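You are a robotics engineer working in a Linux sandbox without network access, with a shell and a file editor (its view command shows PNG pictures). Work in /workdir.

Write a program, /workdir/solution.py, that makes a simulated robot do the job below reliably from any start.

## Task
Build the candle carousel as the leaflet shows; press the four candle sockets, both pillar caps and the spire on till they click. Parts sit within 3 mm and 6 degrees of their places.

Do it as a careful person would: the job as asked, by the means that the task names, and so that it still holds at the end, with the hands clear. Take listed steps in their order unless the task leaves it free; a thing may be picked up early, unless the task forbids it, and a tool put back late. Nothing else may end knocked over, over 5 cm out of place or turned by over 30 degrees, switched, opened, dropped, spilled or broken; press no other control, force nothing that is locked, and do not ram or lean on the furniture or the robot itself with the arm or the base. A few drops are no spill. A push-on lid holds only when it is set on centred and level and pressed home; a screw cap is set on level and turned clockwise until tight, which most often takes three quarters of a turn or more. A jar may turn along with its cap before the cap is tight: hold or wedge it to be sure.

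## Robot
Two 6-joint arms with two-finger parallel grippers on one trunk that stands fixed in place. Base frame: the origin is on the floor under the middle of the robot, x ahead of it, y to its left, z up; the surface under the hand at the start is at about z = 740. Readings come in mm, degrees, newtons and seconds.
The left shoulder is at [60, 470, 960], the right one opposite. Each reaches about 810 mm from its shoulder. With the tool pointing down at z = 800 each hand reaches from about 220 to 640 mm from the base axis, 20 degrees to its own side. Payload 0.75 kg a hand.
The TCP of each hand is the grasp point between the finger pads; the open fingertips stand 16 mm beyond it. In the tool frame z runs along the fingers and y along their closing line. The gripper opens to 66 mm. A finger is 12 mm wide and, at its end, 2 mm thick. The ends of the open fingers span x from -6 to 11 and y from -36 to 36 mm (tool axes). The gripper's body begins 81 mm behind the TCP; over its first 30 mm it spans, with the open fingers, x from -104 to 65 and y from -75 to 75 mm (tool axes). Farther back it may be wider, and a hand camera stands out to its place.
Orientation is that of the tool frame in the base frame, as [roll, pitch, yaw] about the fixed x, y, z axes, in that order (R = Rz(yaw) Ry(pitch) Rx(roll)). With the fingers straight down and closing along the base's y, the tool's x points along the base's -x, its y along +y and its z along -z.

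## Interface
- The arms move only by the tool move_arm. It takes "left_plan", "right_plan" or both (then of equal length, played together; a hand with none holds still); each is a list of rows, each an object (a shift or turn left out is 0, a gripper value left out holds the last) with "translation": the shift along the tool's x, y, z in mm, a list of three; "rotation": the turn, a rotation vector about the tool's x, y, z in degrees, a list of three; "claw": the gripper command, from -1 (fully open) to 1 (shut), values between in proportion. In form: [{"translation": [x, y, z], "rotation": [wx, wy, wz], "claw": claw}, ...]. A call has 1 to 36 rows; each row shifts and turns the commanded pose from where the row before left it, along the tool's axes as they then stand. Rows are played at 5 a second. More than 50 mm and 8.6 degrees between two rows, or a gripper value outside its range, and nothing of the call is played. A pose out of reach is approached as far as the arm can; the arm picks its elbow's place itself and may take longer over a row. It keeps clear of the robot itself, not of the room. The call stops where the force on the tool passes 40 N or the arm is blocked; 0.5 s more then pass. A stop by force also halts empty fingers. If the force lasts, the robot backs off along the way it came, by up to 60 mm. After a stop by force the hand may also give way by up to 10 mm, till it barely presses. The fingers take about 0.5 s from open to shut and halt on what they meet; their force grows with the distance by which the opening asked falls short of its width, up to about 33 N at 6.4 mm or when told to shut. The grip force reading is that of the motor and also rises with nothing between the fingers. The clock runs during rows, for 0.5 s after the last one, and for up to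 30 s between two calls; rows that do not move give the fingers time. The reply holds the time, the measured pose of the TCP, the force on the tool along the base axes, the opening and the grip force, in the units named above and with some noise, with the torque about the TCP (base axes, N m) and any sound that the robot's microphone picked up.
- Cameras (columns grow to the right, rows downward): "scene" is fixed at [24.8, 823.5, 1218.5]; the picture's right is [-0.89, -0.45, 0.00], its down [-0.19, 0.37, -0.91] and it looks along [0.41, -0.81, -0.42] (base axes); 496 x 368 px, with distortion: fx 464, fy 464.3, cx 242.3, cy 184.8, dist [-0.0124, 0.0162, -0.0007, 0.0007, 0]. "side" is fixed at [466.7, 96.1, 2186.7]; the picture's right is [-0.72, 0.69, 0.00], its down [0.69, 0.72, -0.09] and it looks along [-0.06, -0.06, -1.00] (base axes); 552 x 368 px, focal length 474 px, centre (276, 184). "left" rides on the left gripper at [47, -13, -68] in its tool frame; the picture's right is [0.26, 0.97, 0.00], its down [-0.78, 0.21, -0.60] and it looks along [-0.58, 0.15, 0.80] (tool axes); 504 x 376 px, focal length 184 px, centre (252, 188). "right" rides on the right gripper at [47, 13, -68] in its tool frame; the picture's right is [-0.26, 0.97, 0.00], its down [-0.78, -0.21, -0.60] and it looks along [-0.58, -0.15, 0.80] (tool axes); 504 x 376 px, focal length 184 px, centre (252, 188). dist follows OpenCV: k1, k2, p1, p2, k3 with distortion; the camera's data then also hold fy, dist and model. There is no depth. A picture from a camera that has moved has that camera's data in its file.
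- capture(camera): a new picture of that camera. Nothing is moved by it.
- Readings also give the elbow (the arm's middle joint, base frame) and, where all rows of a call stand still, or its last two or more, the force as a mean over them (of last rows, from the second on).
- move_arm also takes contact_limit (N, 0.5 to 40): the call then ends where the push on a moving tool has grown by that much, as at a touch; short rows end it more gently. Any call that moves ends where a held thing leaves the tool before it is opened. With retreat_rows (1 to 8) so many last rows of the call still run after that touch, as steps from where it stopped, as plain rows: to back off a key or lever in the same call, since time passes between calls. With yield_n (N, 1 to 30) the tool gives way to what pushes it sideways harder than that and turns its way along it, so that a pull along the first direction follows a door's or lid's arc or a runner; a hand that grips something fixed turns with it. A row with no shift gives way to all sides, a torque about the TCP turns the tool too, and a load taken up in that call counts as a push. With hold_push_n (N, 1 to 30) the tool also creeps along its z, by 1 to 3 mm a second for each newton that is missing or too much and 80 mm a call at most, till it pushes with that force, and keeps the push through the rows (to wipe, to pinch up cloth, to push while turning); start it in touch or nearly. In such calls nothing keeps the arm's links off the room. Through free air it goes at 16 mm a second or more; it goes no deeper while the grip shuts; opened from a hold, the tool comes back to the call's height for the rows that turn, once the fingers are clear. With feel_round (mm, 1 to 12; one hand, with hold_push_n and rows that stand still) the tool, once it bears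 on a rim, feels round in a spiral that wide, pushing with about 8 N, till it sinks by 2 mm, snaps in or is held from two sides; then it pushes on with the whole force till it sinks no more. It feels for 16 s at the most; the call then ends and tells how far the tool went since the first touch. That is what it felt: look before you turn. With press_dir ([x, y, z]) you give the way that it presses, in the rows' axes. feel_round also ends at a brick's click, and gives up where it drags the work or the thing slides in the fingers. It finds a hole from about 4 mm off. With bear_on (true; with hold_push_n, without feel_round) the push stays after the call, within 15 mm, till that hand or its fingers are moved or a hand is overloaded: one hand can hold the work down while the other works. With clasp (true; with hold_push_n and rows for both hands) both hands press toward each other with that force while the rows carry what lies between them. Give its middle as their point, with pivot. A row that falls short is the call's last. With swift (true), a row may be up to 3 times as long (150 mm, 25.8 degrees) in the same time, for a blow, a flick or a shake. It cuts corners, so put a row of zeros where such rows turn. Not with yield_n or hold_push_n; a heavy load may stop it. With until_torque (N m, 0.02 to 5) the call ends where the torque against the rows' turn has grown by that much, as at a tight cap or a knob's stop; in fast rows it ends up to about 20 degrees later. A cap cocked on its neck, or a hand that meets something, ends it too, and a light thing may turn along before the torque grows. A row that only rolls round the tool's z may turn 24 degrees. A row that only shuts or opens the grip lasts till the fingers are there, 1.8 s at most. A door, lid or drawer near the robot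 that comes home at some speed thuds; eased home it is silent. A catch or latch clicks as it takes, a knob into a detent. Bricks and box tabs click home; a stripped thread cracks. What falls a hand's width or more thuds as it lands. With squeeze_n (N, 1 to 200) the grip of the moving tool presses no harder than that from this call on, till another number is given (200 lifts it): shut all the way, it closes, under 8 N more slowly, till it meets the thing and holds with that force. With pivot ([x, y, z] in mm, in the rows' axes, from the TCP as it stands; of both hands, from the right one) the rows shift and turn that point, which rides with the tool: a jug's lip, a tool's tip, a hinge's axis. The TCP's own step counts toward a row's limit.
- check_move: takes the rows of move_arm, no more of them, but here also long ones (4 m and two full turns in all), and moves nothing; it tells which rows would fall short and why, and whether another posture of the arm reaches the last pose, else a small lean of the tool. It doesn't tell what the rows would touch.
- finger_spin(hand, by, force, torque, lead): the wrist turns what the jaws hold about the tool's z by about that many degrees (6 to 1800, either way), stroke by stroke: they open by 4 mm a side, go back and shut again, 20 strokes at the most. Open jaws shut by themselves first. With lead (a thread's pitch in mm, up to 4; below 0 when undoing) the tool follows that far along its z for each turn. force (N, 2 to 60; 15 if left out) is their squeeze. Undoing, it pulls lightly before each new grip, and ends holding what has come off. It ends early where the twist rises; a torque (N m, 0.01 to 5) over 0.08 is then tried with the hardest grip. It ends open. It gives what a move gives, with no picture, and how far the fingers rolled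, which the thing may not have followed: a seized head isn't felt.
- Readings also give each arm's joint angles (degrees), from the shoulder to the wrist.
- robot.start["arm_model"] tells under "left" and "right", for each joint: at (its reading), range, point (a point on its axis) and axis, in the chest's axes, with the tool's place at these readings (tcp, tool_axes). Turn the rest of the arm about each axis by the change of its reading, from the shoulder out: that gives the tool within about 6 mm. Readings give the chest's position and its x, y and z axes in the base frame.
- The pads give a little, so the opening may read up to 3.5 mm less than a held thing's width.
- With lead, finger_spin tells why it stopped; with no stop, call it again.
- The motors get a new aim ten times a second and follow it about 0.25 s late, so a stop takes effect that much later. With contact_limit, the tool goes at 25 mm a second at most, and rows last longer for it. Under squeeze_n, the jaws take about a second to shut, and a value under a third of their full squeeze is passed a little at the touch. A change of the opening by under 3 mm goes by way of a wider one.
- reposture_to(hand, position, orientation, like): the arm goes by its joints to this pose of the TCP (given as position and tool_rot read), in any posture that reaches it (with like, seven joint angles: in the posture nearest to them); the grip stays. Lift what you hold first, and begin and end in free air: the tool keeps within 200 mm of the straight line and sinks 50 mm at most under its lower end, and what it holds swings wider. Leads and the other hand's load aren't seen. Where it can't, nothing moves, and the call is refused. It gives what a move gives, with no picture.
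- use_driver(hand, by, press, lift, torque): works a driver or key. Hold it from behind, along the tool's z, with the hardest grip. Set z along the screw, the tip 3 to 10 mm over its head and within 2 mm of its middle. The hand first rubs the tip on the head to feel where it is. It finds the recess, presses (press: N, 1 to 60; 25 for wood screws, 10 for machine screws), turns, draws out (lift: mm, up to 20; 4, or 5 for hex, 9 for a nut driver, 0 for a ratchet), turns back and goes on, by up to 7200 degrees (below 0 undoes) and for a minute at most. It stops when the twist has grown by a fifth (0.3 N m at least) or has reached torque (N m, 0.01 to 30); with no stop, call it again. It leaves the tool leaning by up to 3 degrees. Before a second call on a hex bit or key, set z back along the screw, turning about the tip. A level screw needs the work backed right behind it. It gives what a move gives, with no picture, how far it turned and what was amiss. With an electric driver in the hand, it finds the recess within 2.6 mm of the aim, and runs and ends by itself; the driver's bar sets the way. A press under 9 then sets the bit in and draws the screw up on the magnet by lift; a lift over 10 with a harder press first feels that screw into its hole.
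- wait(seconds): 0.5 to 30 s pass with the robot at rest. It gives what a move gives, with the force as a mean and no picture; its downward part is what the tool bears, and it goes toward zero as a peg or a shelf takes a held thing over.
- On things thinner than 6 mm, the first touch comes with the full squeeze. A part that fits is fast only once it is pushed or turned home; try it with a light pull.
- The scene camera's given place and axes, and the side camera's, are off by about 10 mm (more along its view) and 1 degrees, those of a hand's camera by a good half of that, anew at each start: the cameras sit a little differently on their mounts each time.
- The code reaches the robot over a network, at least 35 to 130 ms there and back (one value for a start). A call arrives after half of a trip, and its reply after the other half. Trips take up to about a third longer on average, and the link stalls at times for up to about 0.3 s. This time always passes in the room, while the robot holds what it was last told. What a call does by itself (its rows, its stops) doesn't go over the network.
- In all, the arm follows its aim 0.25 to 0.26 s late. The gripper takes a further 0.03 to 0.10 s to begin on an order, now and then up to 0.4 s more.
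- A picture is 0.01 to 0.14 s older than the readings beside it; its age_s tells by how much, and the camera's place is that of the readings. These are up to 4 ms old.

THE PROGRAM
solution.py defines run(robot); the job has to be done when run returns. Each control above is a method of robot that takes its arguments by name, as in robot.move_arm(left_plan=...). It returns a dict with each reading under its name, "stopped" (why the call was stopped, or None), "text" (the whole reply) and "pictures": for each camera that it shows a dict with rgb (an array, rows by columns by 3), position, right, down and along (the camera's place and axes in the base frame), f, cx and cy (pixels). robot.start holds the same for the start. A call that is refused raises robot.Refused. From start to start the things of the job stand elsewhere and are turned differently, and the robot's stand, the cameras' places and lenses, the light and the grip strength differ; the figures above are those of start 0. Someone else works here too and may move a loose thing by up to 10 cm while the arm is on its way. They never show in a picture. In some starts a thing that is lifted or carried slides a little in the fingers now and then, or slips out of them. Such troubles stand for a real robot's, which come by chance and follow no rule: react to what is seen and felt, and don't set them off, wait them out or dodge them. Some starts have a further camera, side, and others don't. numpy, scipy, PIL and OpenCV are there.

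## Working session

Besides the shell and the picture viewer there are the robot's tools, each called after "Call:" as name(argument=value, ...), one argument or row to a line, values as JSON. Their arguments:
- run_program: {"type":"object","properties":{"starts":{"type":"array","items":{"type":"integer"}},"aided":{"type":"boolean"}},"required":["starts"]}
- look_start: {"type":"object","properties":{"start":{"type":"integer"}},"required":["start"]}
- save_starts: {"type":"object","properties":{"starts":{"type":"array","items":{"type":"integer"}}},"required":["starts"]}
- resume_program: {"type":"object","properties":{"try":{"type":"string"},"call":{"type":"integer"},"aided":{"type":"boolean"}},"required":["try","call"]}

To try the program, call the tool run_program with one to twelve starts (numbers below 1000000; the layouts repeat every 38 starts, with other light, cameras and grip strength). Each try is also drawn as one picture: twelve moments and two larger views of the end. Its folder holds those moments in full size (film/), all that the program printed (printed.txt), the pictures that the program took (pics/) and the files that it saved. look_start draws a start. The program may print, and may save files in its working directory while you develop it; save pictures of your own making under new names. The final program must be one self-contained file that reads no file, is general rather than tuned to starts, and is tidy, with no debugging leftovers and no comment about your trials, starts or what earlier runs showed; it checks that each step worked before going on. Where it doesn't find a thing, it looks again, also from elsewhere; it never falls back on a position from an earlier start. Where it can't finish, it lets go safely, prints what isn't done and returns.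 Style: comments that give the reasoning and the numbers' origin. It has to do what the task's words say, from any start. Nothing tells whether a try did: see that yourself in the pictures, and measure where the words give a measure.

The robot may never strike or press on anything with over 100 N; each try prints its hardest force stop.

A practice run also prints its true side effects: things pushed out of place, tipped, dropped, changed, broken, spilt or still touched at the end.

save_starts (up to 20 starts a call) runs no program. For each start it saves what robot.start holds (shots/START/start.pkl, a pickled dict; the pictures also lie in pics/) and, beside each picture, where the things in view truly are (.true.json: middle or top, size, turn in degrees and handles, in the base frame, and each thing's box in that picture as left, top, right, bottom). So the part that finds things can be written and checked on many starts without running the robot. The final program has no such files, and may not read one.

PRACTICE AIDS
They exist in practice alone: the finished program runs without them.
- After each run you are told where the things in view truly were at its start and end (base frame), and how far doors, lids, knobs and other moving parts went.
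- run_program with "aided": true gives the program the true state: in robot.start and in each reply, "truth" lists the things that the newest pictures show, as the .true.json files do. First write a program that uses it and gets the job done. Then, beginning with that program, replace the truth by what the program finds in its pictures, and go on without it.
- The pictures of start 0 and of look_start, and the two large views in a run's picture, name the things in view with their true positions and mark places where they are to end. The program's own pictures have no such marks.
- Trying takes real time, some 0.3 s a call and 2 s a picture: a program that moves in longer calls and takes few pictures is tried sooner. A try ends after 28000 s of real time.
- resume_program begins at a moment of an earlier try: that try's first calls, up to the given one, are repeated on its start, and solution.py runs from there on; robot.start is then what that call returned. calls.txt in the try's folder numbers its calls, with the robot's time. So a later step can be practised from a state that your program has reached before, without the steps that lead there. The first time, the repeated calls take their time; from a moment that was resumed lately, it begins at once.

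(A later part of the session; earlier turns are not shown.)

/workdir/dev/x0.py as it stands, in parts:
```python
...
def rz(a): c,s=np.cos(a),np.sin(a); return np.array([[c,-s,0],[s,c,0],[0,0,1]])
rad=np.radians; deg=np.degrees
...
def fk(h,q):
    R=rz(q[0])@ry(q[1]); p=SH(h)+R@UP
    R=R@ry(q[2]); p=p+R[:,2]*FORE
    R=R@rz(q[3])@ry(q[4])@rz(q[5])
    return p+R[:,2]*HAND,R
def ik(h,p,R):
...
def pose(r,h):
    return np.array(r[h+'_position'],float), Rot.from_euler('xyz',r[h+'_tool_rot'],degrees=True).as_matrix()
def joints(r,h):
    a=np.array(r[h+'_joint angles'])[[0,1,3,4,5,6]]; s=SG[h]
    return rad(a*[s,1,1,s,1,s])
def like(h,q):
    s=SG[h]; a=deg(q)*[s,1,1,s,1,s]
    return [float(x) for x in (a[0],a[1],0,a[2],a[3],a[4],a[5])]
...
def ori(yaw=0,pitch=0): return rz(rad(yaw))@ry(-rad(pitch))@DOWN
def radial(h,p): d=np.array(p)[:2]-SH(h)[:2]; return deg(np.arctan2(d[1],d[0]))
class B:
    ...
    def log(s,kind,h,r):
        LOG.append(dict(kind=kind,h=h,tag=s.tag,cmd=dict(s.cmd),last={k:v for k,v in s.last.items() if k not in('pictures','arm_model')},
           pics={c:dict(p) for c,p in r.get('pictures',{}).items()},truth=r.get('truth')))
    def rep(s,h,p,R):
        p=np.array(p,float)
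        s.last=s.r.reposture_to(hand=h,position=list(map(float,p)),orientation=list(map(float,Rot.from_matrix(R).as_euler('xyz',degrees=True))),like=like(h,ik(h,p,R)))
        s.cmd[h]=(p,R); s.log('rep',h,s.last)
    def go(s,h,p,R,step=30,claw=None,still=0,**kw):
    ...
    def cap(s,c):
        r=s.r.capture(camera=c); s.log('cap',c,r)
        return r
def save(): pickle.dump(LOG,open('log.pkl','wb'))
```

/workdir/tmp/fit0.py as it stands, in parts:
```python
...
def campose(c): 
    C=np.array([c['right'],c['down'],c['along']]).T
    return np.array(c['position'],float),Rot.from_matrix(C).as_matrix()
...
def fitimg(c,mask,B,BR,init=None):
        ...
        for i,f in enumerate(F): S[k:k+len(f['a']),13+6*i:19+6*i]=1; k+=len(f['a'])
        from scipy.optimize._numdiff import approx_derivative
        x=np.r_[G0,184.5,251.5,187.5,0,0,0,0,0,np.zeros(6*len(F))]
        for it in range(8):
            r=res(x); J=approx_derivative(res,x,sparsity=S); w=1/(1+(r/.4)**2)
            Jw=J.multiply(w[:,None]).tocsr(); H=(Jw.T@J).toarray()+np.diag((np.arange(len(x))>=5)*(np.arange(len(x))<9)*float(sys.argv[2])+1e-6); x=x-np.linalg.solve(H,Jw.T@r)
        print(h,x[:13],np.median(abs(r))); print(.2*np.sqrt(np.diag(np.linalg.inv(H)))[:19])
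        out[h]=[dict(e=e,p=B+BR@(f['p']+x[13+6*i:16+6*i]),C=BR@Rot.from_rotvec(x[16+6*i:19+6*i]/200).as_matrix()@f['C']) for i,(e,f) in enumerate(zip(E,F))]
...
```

View /workdir/tmp/a.png

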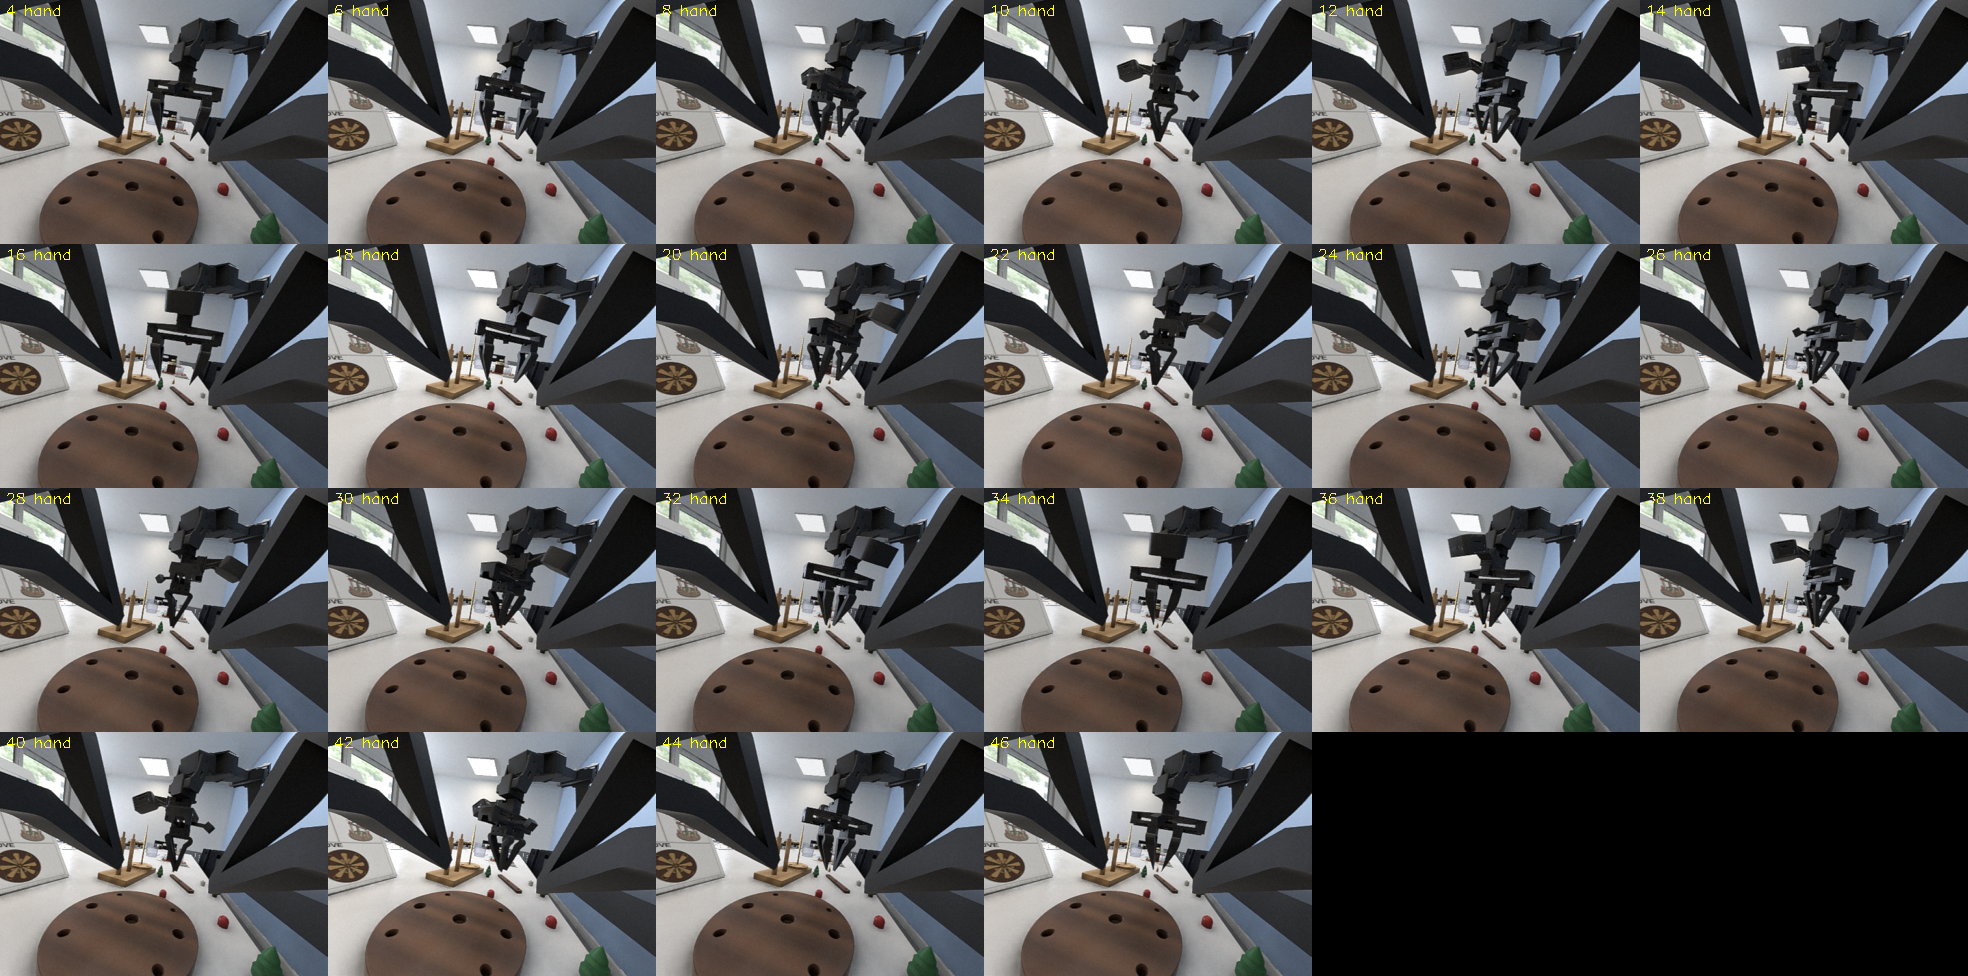

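```bash
cd /workdir; cat > tmp/hand.py <<'E'
import sys; sys.path.insert(0,'dev'); sys.path.insert(0,'tmp')
from fit0 import *
L=pickle.load(open('runs/008_start0/log.pkl','rb'))
Wl=np.array([[0.25604, -0.77576, -0.57675], [0.96667, 0.20565, 0.15252], [0.00028, -0.59657, 0.80256]]); Al=np.array([48.153,-12.928,-68.153])
xl=np.array([-0.551,0.133,0.039,0.532,-1.469,0.675,-4.939,1.441,1.302,-0.076,-0.073,0.071]); xr=np.array([0.122,-0.026,0.591,-0.53,-0.914,1.23])
ims=[]
for i,ax in ((10,0),(22,0),(40,0),(16,1),(34,1),(46,1)):
    e=L[i]; c,C=campose(e['pics']['left']); R=C@Wl.T; p,R=fk('left',ik('left',c-R@Al,R)+rad(xl[:6])); c=p+R@(Al+xl[6:9])+[-1.3,1.4,0]; C=R@Wl
    p,R=fk('right',ik('right',*pose(e['last'],'right'))+rad(xr))
    a,z=np.meshgrid(np.arange(-130,130,.4),np.arange(-260,30,.4)); P=np.zeros(a.shape+(3,)); P[...,ax]=a; P[...,2]=z
    print((c-p)@R)
    P=(P@R.T+p-c)@C; u=(P[...,:2]/P[...,2:]*184.5+[251.5,187.5]).astype(np.float32)
    im=cv2.remap(e['pics']['left']['rgb'][:,:,::-1],u[...,0],u[...,1],cv2.INTER_CUBIC); im=(255*(im/255)**.6).astype(np.uint8)
    for v in range(-120,121,20): x=int((v+130)/.4); im[::3,x]=(0,0,255); cv2.putText(im,str(v),(x-10,12),0,.35,(0,0,255))
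    for v in range(-240,21,20): y=int((v+260)/.4); im[y,::3]=(0,0,255); cv2.putText(im,str(v),(0,y),0,.35,(0,0,255))
    ims.append(im)
cv2.imwrite('tmp/a.png',np.vstack([np.hstack(ims[:3]),np.hstack(ims[3:])]))
E
python3 tmp/hand.py
cat > tmp/lens.py <<'E'
import sys; sys.path.insert(0,'dev'); sys.path.insert(0,'tmp')
from fit0 import *
for run in sys.argv[1:]:
  out=pickle.load(open(run+'/cal.pkl','rb'))
  for h,D in out.items():
    mask=(1-np.load(f'{run}/mask_{h}.npy')).astype(np.uint8); S=cv2.SIFT_create(contrastThreshold=.02,enable_precise_upscale=True)
    K=[S.detectAndCompute(cv2.cvtColor(d['e']['pics'][h]['rgb'],cv2.COLOR_RGB2GRAY),mask) for d in D]
    I=[];U=[]
    for i in range(len(D)):
        for j in range(i):
            for a,b in cv2.BFMatcher().knnMatch(K[i][1],K[j][1],k=2):
                if a.distance<.7*b.distance and K[i][0][a.queryIdx].size<6: I.append((i,j)); U.append((K[i][0][a.queryIdx].pt,K[j][0][a.trainIdx].pt))
    I=np.array(I);U=np.array(U); p0=np.array([d['p'] for d in D]); C0=np.array([d['C'] for d in D])
    def res(x):
        y=x[4:].reshape(-1,6); p=p0+y[:,:3]; C=Rot.from_rotvec(y[:,3:]/200).as_matrix()@C0
        v=(U-x[1:3])/x[0]; v=v*(1-x[3]*(v*v).sum(-1,keepdims=True)); v=np.concatenate([v,np.ones(v.shape[:2]+(1,))],-1)
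        r=np.einsum('nkab,nkb->nka',C[I],v); t=p[I[:,0]]-p[I[:,1]]
        l0=np.einsum('nab,na->nb',C[I[:,0]],np.cross(t,r[:,1])); l1=np.einsum('nab,na->nb',C[I[:,1]],np.cross(t,r[:,0]))
        return np.r_[(l0*v[:,0]).sum(1)/np.sqrt((l0[:,:2]**2).sum(1)+(l1[:,:2]**2).sum(1)),x[4:]*.1]
    x=np.r_[184.5,251.5,187.5,0,np.zeros(6*len(D))]; ok=abs(res(x)[:len(I)])<2; I=I[ok];U=U[ok]
    r=least_squares(res,x,loss='cauchy',f_scale=.3,x_scale='jac'); print(run,h,len(I),r.x[:4],np.median(abs(r.fun)))
E
python3 tmp/lens.py runs/006_start0 runs/008_start18 runs/008_start23
```

```text
[ 17.96  263.082 -45.497]
[ -19.021 -262.849  -46.149]
[ 17.255 262.163 -45.941]
[-263.108   18.148  -46.165]
[-262.142   16.11   -45.447]
[261.718 -16.234 -45.804]
Still running in the background as job /tmp/bash_jobs.1000/a90c0611e0ac (pid 1909).
```

View /workdir/tmp/a.png

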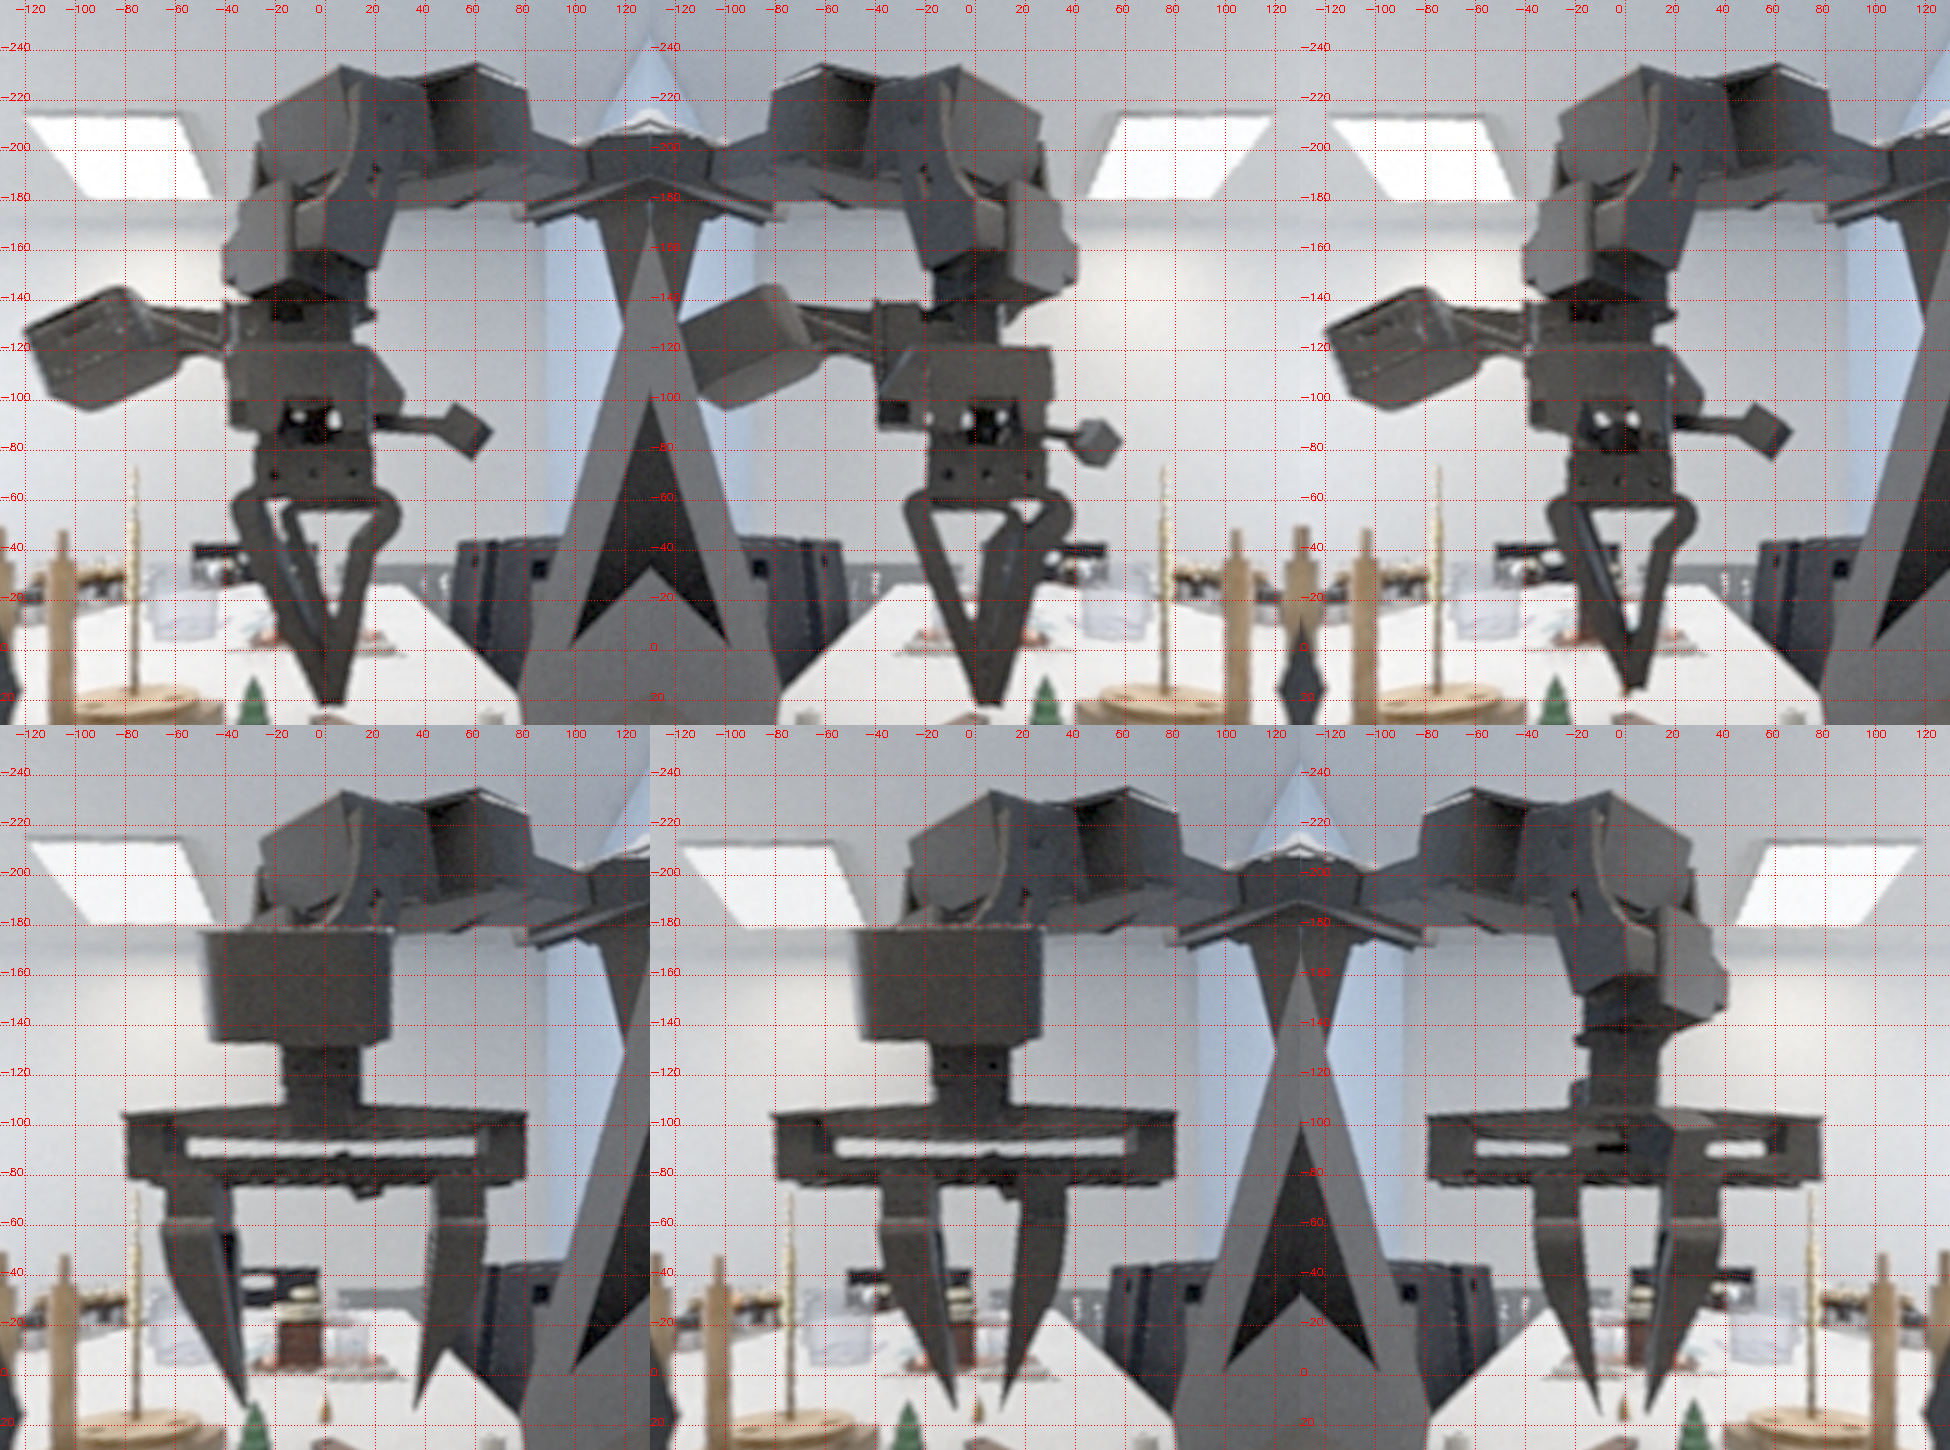

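```bash
cd /workdir; kill -- -$(cat /tmp/bash_jobs.1000/a90c0611e0ac/pid); export OMP_NUM_THREADS=1 OPENBLAS_NUM_THREADS=1; python3 - <<'E'
s=open('tmp/lens.py').read()
s=s[:s.index("    r=least_squares")]+'''    from scipy.optimize._numdiff import approx_derivative
    k=np.random.permutation(len(I))[:6000]; I=I[k]; U=U[k]
    for it in range(6):
        r=res(x); J=approx_derivative(res,x,method='2-point'); w=1/(1+(r/.3)**2); H=(J.T*w)@J; x=x-np.linalg.solve(H,(J.T*w)@r)
    print(run,h,len(I),x[:4],.25*np.sqrt(np.diag(np.linalg.inv(H)))[:4],np.median(abs(r)),flush=True)
'''
open('tmp/lens.py','w').write(s)
E
timeout 400 python3 tmp/lens.py runs/006_start0 runs/008_start18 runs/008_start23
cat > tmp/bl.py <<'E'
import sys; sys.path.insert(0,'dev'); sys.path.insert(0,'tmp')
from fit0 import *
np.set_printoptions(precision=1)
L=pickle.load(open('runs/005_start0/log.pkl','rb')); mask=np.load('runs/006_start0/mask_left.npy')
B=np.array([442,23,758.]);BR=rz(rad(178)); Rr=rz(rad(-42.6))
for j in range(6):
    o=[]
    for e in L:
        if e['kind']=='cap' and e['tag']==f'j{j}':
            f=fitimg(e['pics']['left'],mask,B,BR); p,C=campose(e['pics']['left']); pt=B+BR@f['p']; Ct=BR@f['C']
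            o.append(np.r_[(p+C@Ct.T@(B-pt)-B)@Rr,10*deg(Rot.from_matrix(C@Ct.T).as_rotvec())@Rr])
    o=np.array(o); o-=np.median(o,0); print(j); print(o.T[[[1],[2],[2],[1],[0],[5]][j]])
E
timeout 150 python3 tmp/bl.py
```

```text
runs/006_start0 left 6000 [2454.823   90.181 1171.558    0.847] [227.24   27.445  77.42    0.361] 0.020712724879513283
runs/006_start0 right 6000 [3839.81   622.33  1779.206    0.356] [567.556  58.148 182.563   0.63 ] 0.013628747085324949
runs/008_start18 left 6000 [1404.062  143.902  796.597    1.115] [89.939 16.876 41.498  0.219] 0.024009230820151113
runs/008_start18 right 6000 [2847.618  228.479 1332.322    0.983] [304.149  37.838 105.394   0.306] 0.01535905328701917
runs/008_start23 left 6000 [1808.676   99.953  907.267    1.003] [158.893  26.881  66.4     0.325] 0.020354752341745184
runs/008_start23 right 6000 [1721.438  393.767 1005.676    0.286] [174.031  25.576  82.351   0.185] 0.017797451504155695
0
[[-0.1 -0.4 -0.4 -0.1 -0.5 -0.6 -0.5 -0.4 -0.4 -0.4 -0.1 -0.1  0.1  0.1  0.1  0.5  0.6  0.6  0.5  0.5  0.3  0.2  0.1  0.1]]
1
[[-0.1 -0.3  0.  -0.2  0.1  0.1  0.1  0.   0.1  0.1  0.2  0.2  0.1  0.  -0.   0.1 -0.1 -0.1 -0.3 -0.3 -0.2 -0.2 -0.1 -0.1]]
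2
[[ 0.1 -0.   0.  -0.1  0.2  0.3 -0.   0.3  0.1  0.1  0.1  0.   0.1 -0.1 -0.2 -0.2 -0.2 -0.3 -0.3 -0.3 -0.1 -0.2  0.2  0. ]]
3
[[ 0.1 -0.   0.1  0.1  0.3  0.2  0.2  0.3  0.3  0.3 -0.   0.  -0.1 -0.2 -0.1 -0.2 -0.3 -0.3 -0.4 -0.6 -0.  -0.   0.   0.2]]
4
[[ 0.   0.   0.1  0.1  0.1  0.2  0.2  0.2 -0.1  0.1 -0.2  0.1  0.1 -0.1 -0.3 -0.2  0.1 -0.  -0.  -0.3 -0.3 -0.2 -0.1 -0.1]]
5
[[-0.2  0.2 -0.4 -0.5  0.6 -0.  -0.4  0.1 -0.4 -0.5  0.1  0.   0.1  0.2  0.2 -0.4  0.1 -0.3 -0.  -0.6  0.2  0.2  0.1 -0.2]]
```

```bash
cd /workdir; export OMP_NUM_THREADS=1 OPENBLAS_NUM_THREADS=1; sed -i 's/return np.r_\[(l0\*v/return np.r_[x[0]*(l0*v/' tmp/lens.py; timeout 400 python3 tmp/lens.py runs/006_start0 runs/008_start18 runs/008_start23 runs/008_start20
cat > tmp/top.py <<'E'
import pickle,sys,json,numpy as np,cv2
ims=[]
for i in map(int,sys.argv[1:]):
    s=pickle.load(open(f'shots/{i}/start.pkl','rb')); c=s['pictures']['side']; C=np.array([c['right'],c['down'],c['along']]).T
    S=2.4; Y,X=np.meshgrid(np.arange(600,-600,-S),np.arange(900,200,-S))
    P=(np.stack([X,Y,X*0+750],-1)-c['position'])@C; u=(P[...,:2]/P[...,2:]*c['f']+[c['cx'],c['cy']]).astype(np.float32)
    im=cv2.remap(c['rgb'][:,:,::-1],u[...,0],u[...,1],cv2.INTER_LINEAR)
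    for sy,col in((470,(255,0,0)),(-470,(0,0,255))):
        for r in(590,690): cv2.circle(im,(int((600-sy)/S),int((900-60)/S)),int(r/S),col)
    cv2.putText(im,str(i),(5,20),0,.7,(0,255,255),2); ims.append(im)
while len(ims)%4: ims.append(ims[0]*0)
cv2.imwrite('tmp/a.png',np.vstack([np.hstack(ims[k:k+4]) for k in range(0,len(ims),4)]))
E
python3 tmp/top.py 2 4 5 6 7 8 10 11 12 13 16 17 19 21 25 26 27 29 30 31 32 33 35 37
```

```text
runs/006_start0 left 6000 [184.561 251.678 187.422   0.001] [0.221 0.127 0.178 0.001] 0.10872231005976449
runs/006_start0 right 5188 [185.598 251.575 188.44    0.002] [0.296 0.101 0.206 0.001] 0.10764992903576809
runs/008_start18 left 5546 [185.023 251.574 187.716   0.001] [0.207 0.112 0.147 0.001] 0.10386821026168336
runs/008_start18 right 6000 [184.257 251.256 187.418   0.   ] [0.21  0.107 0.165 0.001] 0.10842236557792917
runs/008_start23 left 6000 [184.915 251.535 187.605   0.003] [0.26  0.129 0.177 0.001] 0.10836591305170477
runs/008_start23 right 6000 [184.834 251.639 187.478   0.   ] [0.303 0.136 0.193 0.001] 0.11853460570727059
runs/008_start20 left 6000 [184.87  251.398 187.394   0.   ] [0.23  0.097 0.144 0.001] 0.12584747900632584
runs/008_start20 right 6000 [185.33  251.446 188.209   0.002] [0.278 0.11  0.203 0.001] 0.1219794965487071
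```

View /workdir/tmp/a.png

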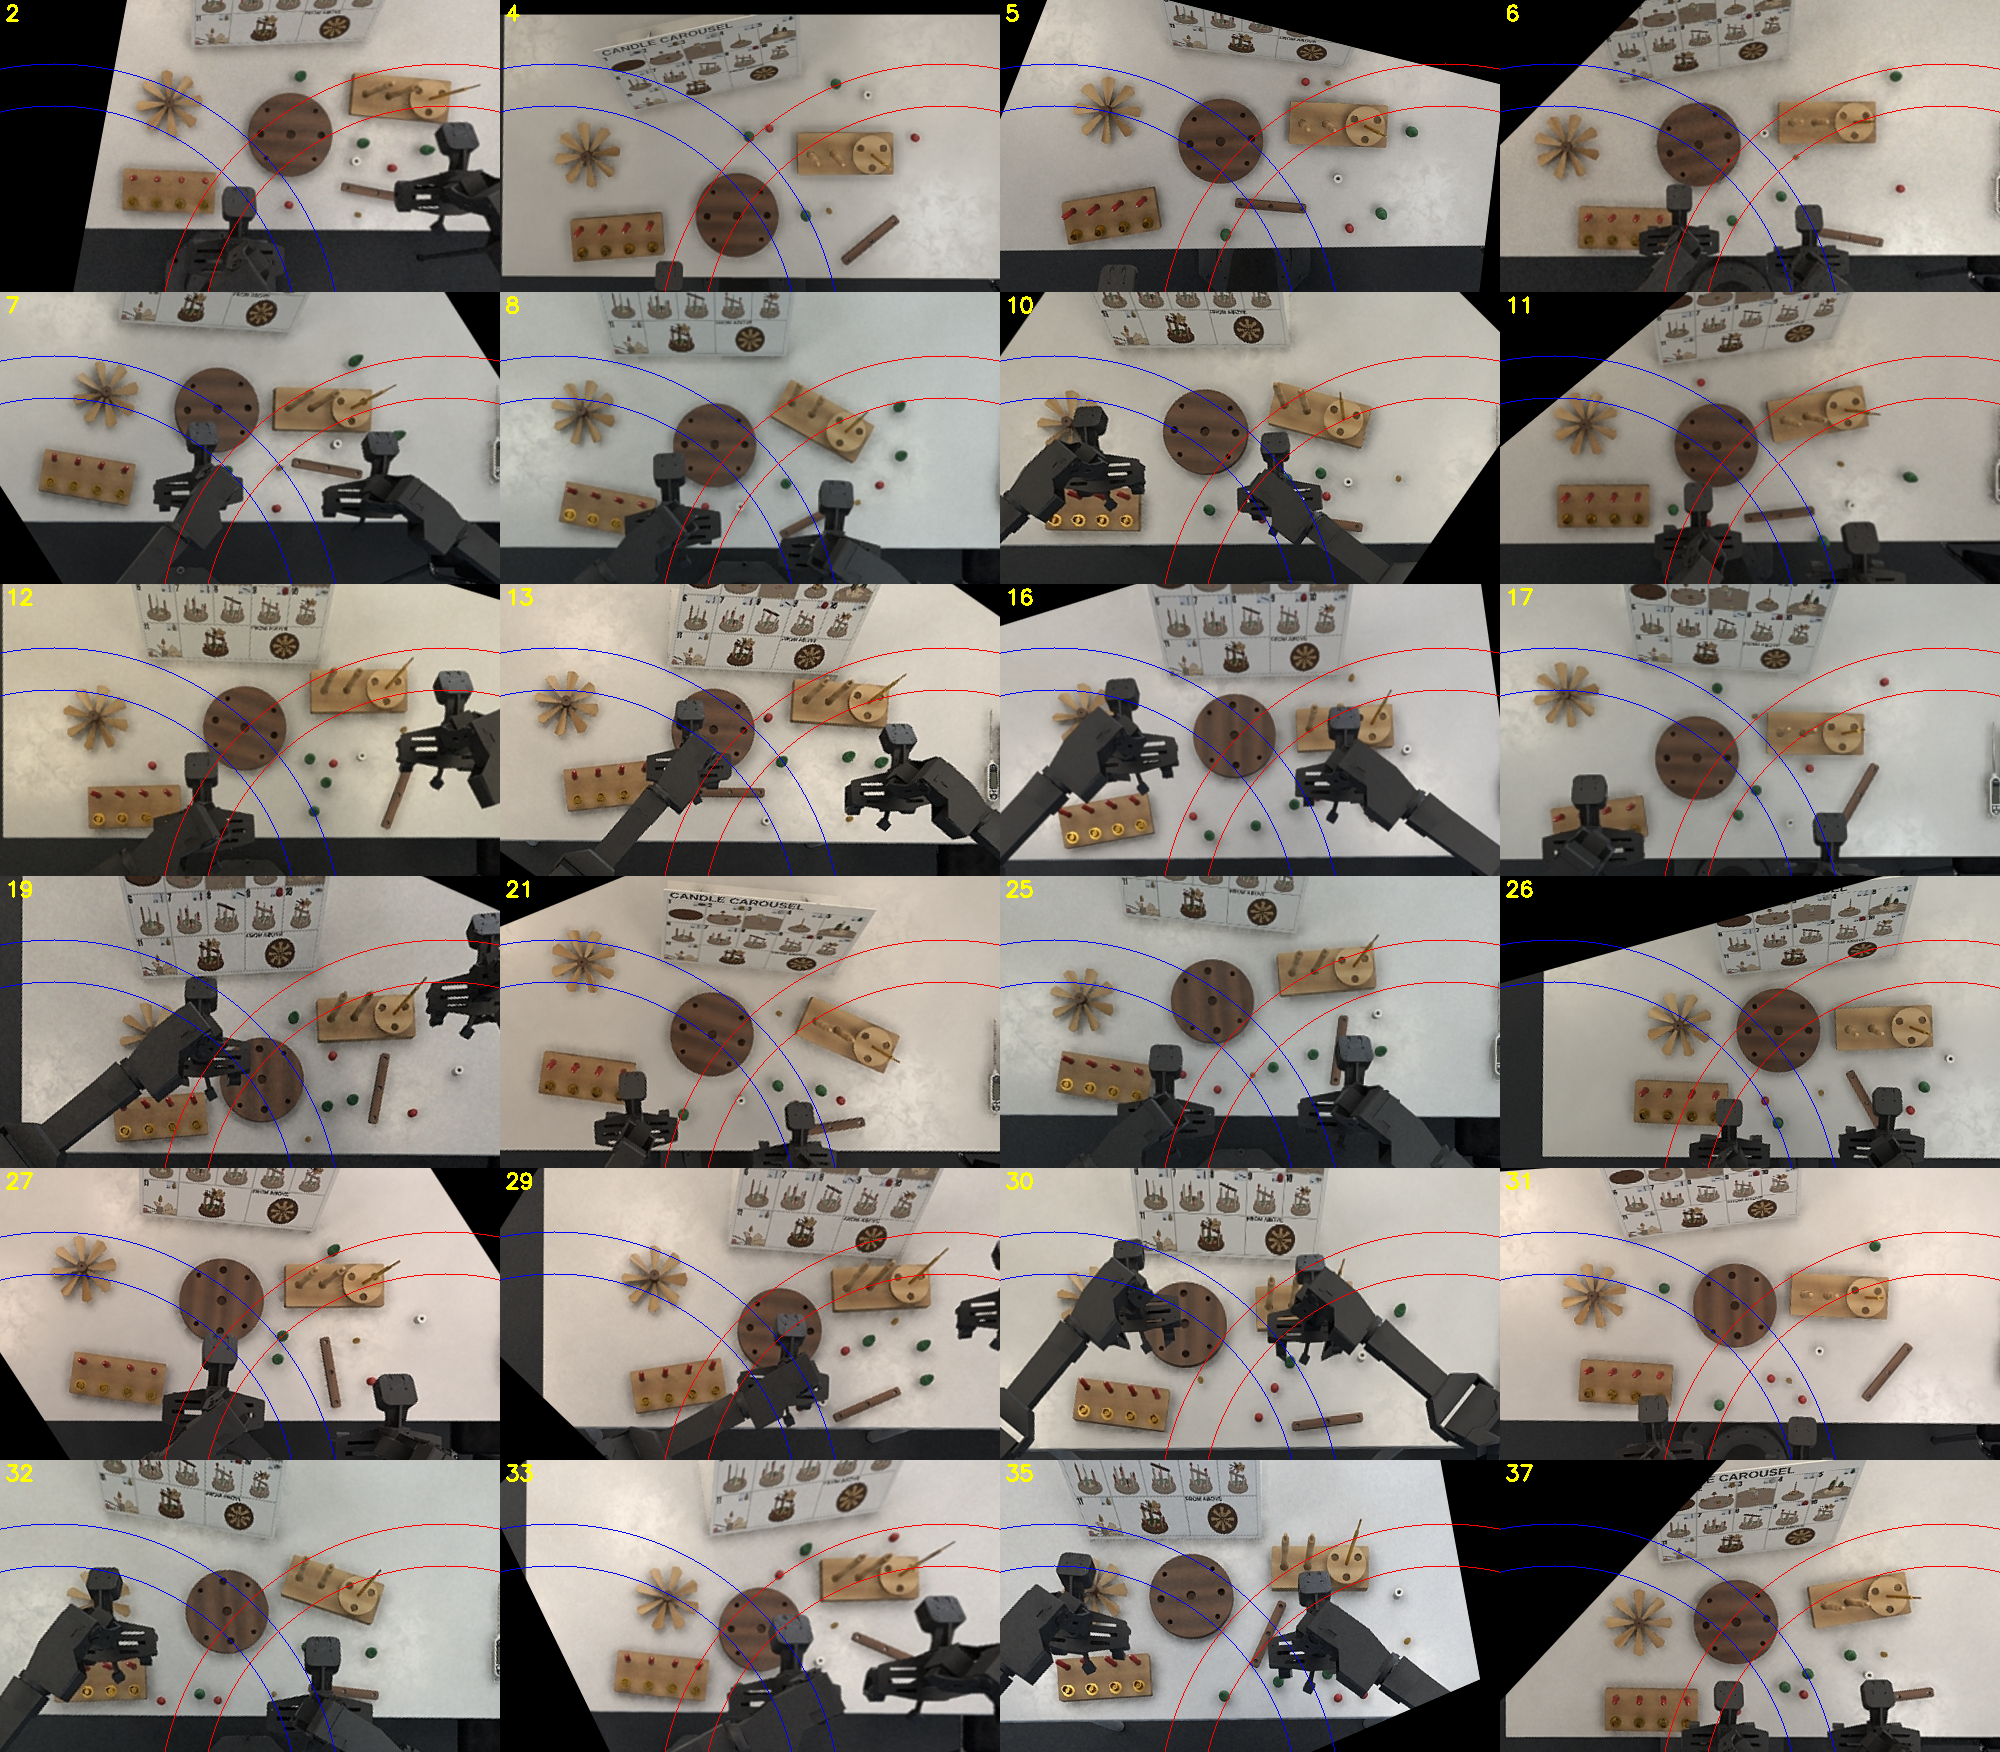

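```bash
cd /workdir
cat > tmp/an2.py <<'E'
import sys; sys.path.insert(0,'dev'); sys.path.insert(0,'tmp')
from fit0 import *
np.set_printoptions(precision=2)
L=pickle.load(open('runs/005_start0/log.pkl','rb')); h='left'
E=[e for e in L if e['kind']=='cap']
A=np.array([pose(e['last'],h)[1].T@(campose(e['pics'][h])[0]-pose(e['last'],h)[0]) for e in E])
print(A[::8].T); print(np.diff(A,axis=0).std(0))
print(np.array([e['last']['right_position'] for e in E[::8]]).T)
print(np.array([e['last']['chest position'] for e in E[::8]]).T)
for run in ('006_start0','008_start4','008_start20'):
  L=pickle.load(open(f'runs/{run}/log.pkl','rb'))
  for h in ('left','right'):
    E=[e for e in L if e['kind']=='cap' and e['h']==h and e['tag']=='cal']
    d=np.array([campose(e['pics'][h])[0]-pose(e['last'],h)[0] for e in E]); M=np.vstack([np.c_[pose(e['last'],h)[1],np.eye(3)] for e in E])
    x=np.linalg.lstsq(M,d.ravel(),rcond=None)[0]; print(run,h,x,(M@x-d.ravel()).std())
    d=np.array([pose(e['last'],h)[0]-fk(h,joints(e['last'],h))[0] for e in L if e['h']==h]); print('   read-fk',d.mean(0),d.std(0))
    print('   ',deg(Rot.from_matrix([pose(e['last'],h)[1].T@campose(e['pics'][h])[1] for e in E]).mean().as_rotvec()))
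E
python3 tmp/an2.py
cat dev/x0.py - > solution.py <<'E'
def run(robot):
    b=B(robot); rng=np.random.default_rng(1)
    try:
        h='left'
        p=np.array([480,50,860.]); R=ori(radial(h,p),20)
        b.rep(h,p,R); b.cap(h)
        u=rz(rad(radial(h,p)))
        for j in range(3):
            b.tag=f't{j}'
            for k in list(range(1,7))+list(range(5,-7,-1))+list(range(-5,1)):
                b.go(h,p+u[:,j]*k*(1,1,2)[j],R); b.cap(h)
        b.tag='tinyrot'
        for k in range(12):
            b.go(h,p,R@rz(rad(.02*(k%2+1)))); b.cap(h)
        b.tag='down'
        for k in range(10):
            b.go(h,p+[0,0,40],R); b.go(h,p,R,step=(20,5)[k//5]); b.cap(h)
    finally: save()
E
```

```text
[[ 48.64  48.46  48.36  48.2   48.26  48.31  48.12  48.62  48.42  48.26  48.34  48.52  48.41  48.79  48.22  48.31  48.7   48.53  48.71]
 [-12.97 -13.08 -12.98 -13.29 -13.21 -13.14 -12.97 -12.99 -12.81 -13.11 -13.05 -12.86 -12.99 -13.3  -13.02 -12.97 -12.92 -13.15 -12.84]
 [-67.97 -68.02 -67.92 -67.88 -67.81 -68.07 -67.94 -67.85 -67.96 -67.8  -68.1  -67.75 -67.98 -67.87 -68.03 -67.79 -68.07 -67.56 -68.23]]
[0.19 0.2  0.21]
[[ 351.4  351.2  351.   351.2  351.1  351.   351.   351.   351.   351.   351.   351.   351.   351.   351.   351.   351.   351.   351. ]
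 [-225.3 -225.3 -224.8 -224.6 -224.8 -224.9 -225.  -225.  -225.  -225.  -225.  -225.  -225.  -225.1 -225.1 -225.1 -225.1 -225.1 -225.1]
 [1007.  1006.8 1006.9 1006.9 1006.6 1006.5 1006.5 1006.5 1006.5 1006.5 1006.5 1006.6 1006.6 1006.6 1006.6 1006.6 1006.6 1006.6 1006.6]]
[[ -0.   -0.   -0.   -0.   -0.   -0.   -0.   -0.   -0.   -0.   -0.   -0.   -0.   -0.   -0.   -0.   -0.   -0.   -0. ]
 [ -0.2  -0.2  -0.2  -0.2  -0.2  -0.2  -0.2  -0.2  -0.2  -0.2  -0.2  -0.2  -0.2  -0.2  -0.2  -0.2  -0.2  -0.2  -0.2]
 [960.2 960.2 960.2 960.2 960.2 960.2 960.2 960.2 960.2 960.2 960.2 960.2 960.2 960.2 960.2 960.2 960.2 960.2 960.2]]
006_start0 left [ 47.67 -12.62 -67.75  -0.79   0.22   0.2 ] 0.3011202207132096
   read-fk [ 0.1   0.03 -0.02] [0.24 0.25 0.31]
    [-31.14 -24.05  72.45]
006_start0 right [ 47.29  12.7  -68.2    0.09   0.82  -0.26] 0.28631956201636083
   read-fk [ 0.1  -0.    0.01] [0.25 0.23 0.3 ]
    [-25.61 -33.41 100.78]
008_start4 left [ 47.59 -12.64 -67.55   0.67   0.46   0.27] 0.19523440814164142
   read-fk [ 0.05  0.03 -0.06] [0.25 0.27 0.27]
    [-31.27 -23.93  72.34]
008_start4 right [ 47.6   12.6  -67.87   0.58  -0.33   0.14] 0.24746386209877222
   read-fk [-0.03  0.02 -0.09] [0.25 0.27 0.35]
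    [-25.73 -33.32 100.65]
008_start20 left [ 47.66 -12.7  -67.57  -1.    -0.05   0.38] 0.2527090291715378
   read-fk [ 0.02 -0.1  -0.05] [0.23 0.27 0.32]
    [-31.19 -23.99  72.38]
008_start20 right [ 47.41  12.62 -68.16  -0.19   0.99  -0.13] 0.33476628019341975
   read-fk [0.06 0.08 0.02] [0.29 0.25 0.36]
    [-25.68 -33.33 100.74]
```

Call:
run_program(
  starts=[38],
  aided=true,
)

```text
start 38: the program ran to its end; ended at 101 s after 200 calls; force stops 0; side effects: none; picture: runs/009_start38/film.png
truly, at the start (base frame, mm): carousel base middle [442.0, 23.0, 749.0], turned 178.0 degrees; red candle middle [376.0, 363.0, 780.0], turned -100.0 degrees; red candle middle [366.0, 307.0, 780.0], turned -100.0 degrees; red candle middle [356.0, 252.0, 780.0], turned -100.0 degrees; red candle middle [345.0, 197.0, 780.0], turned -100.0 degrees; spindle bush middle [289.0, -295.0, 750.0], turned -174.0 degrees; turntable middle [548.0, -288.0, 844.0], turned -98.0 degrees; wooden tree middle [272.0, 48.0, 766.0], turned -56.0 degrees; wooden tree middle [460.0, -275.0, 766.0], turned -178.0 degrees; wooden tree middle [265.0, -202.0, 766.0], turned -96.0 degrees; pillar middle [567.0, -145.0, 818.0], turned -98.0 degrees; pillar middle [559.0, -199.0, 818.0], turned -98.0 degrees; cross bar middle [378.0, -256.0, 745.0], turned -62.0 degrees; carousel fan middle [538.0, 360.0, 756.0], turned -136.0 degrees; candle socket middle [321.0, 373.0, 763.0], turned -100.0 degrees; candle socket middle [311.0, 318.0, 763.0], turned -100.0 degrees
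truly, at the end (base frame, mm): carousel base middle [442.0, 23.0, 749.0], turned 178.0 degrees; red candle middle [376.0, 363.0, 780.0], turned -100.0 degrees; red candle middle [366.0, 307.0, 780.0], turned -100.0 degrees; red candle middle [356.0, 252.0, 780.0], turned -100.0 degrees; red candle middle [345.0, 197.0, 780.0], turned -100.0 degrees; spindle bush middle [289.0, -295.0, 750.0], turned -174.0 degrees; turntable middle [548.0, -288.0, 844.0], turned -98.0 degrees; wooden tree middle [272.0, 48.0, 766.0], turned -56.0 degrees; wooden tree middle [460.0, -275.0, 766.0], turned -178.0 degrees; wooden tree middle [265.0, -202.0, 766.0], turned -96.0 degrees; pillar middle [567.0, -145.0, 818.0], turned -98.0 degrees; pillar middle [559.0, -199.0, 818.0], turned -98.0 degrees; cross bar middle [378.0, -256.0, 745.0], turned -62.0 degrees; carousel fan middle [538.0, 360.0, 756.0], turned -136.0 degrees; candle socket middle [321.0, 373.0, 763.0], turned -100.0 degrees; candle socket middle [311.0, 318.0, 763.0], turned -100.0 degrees
```

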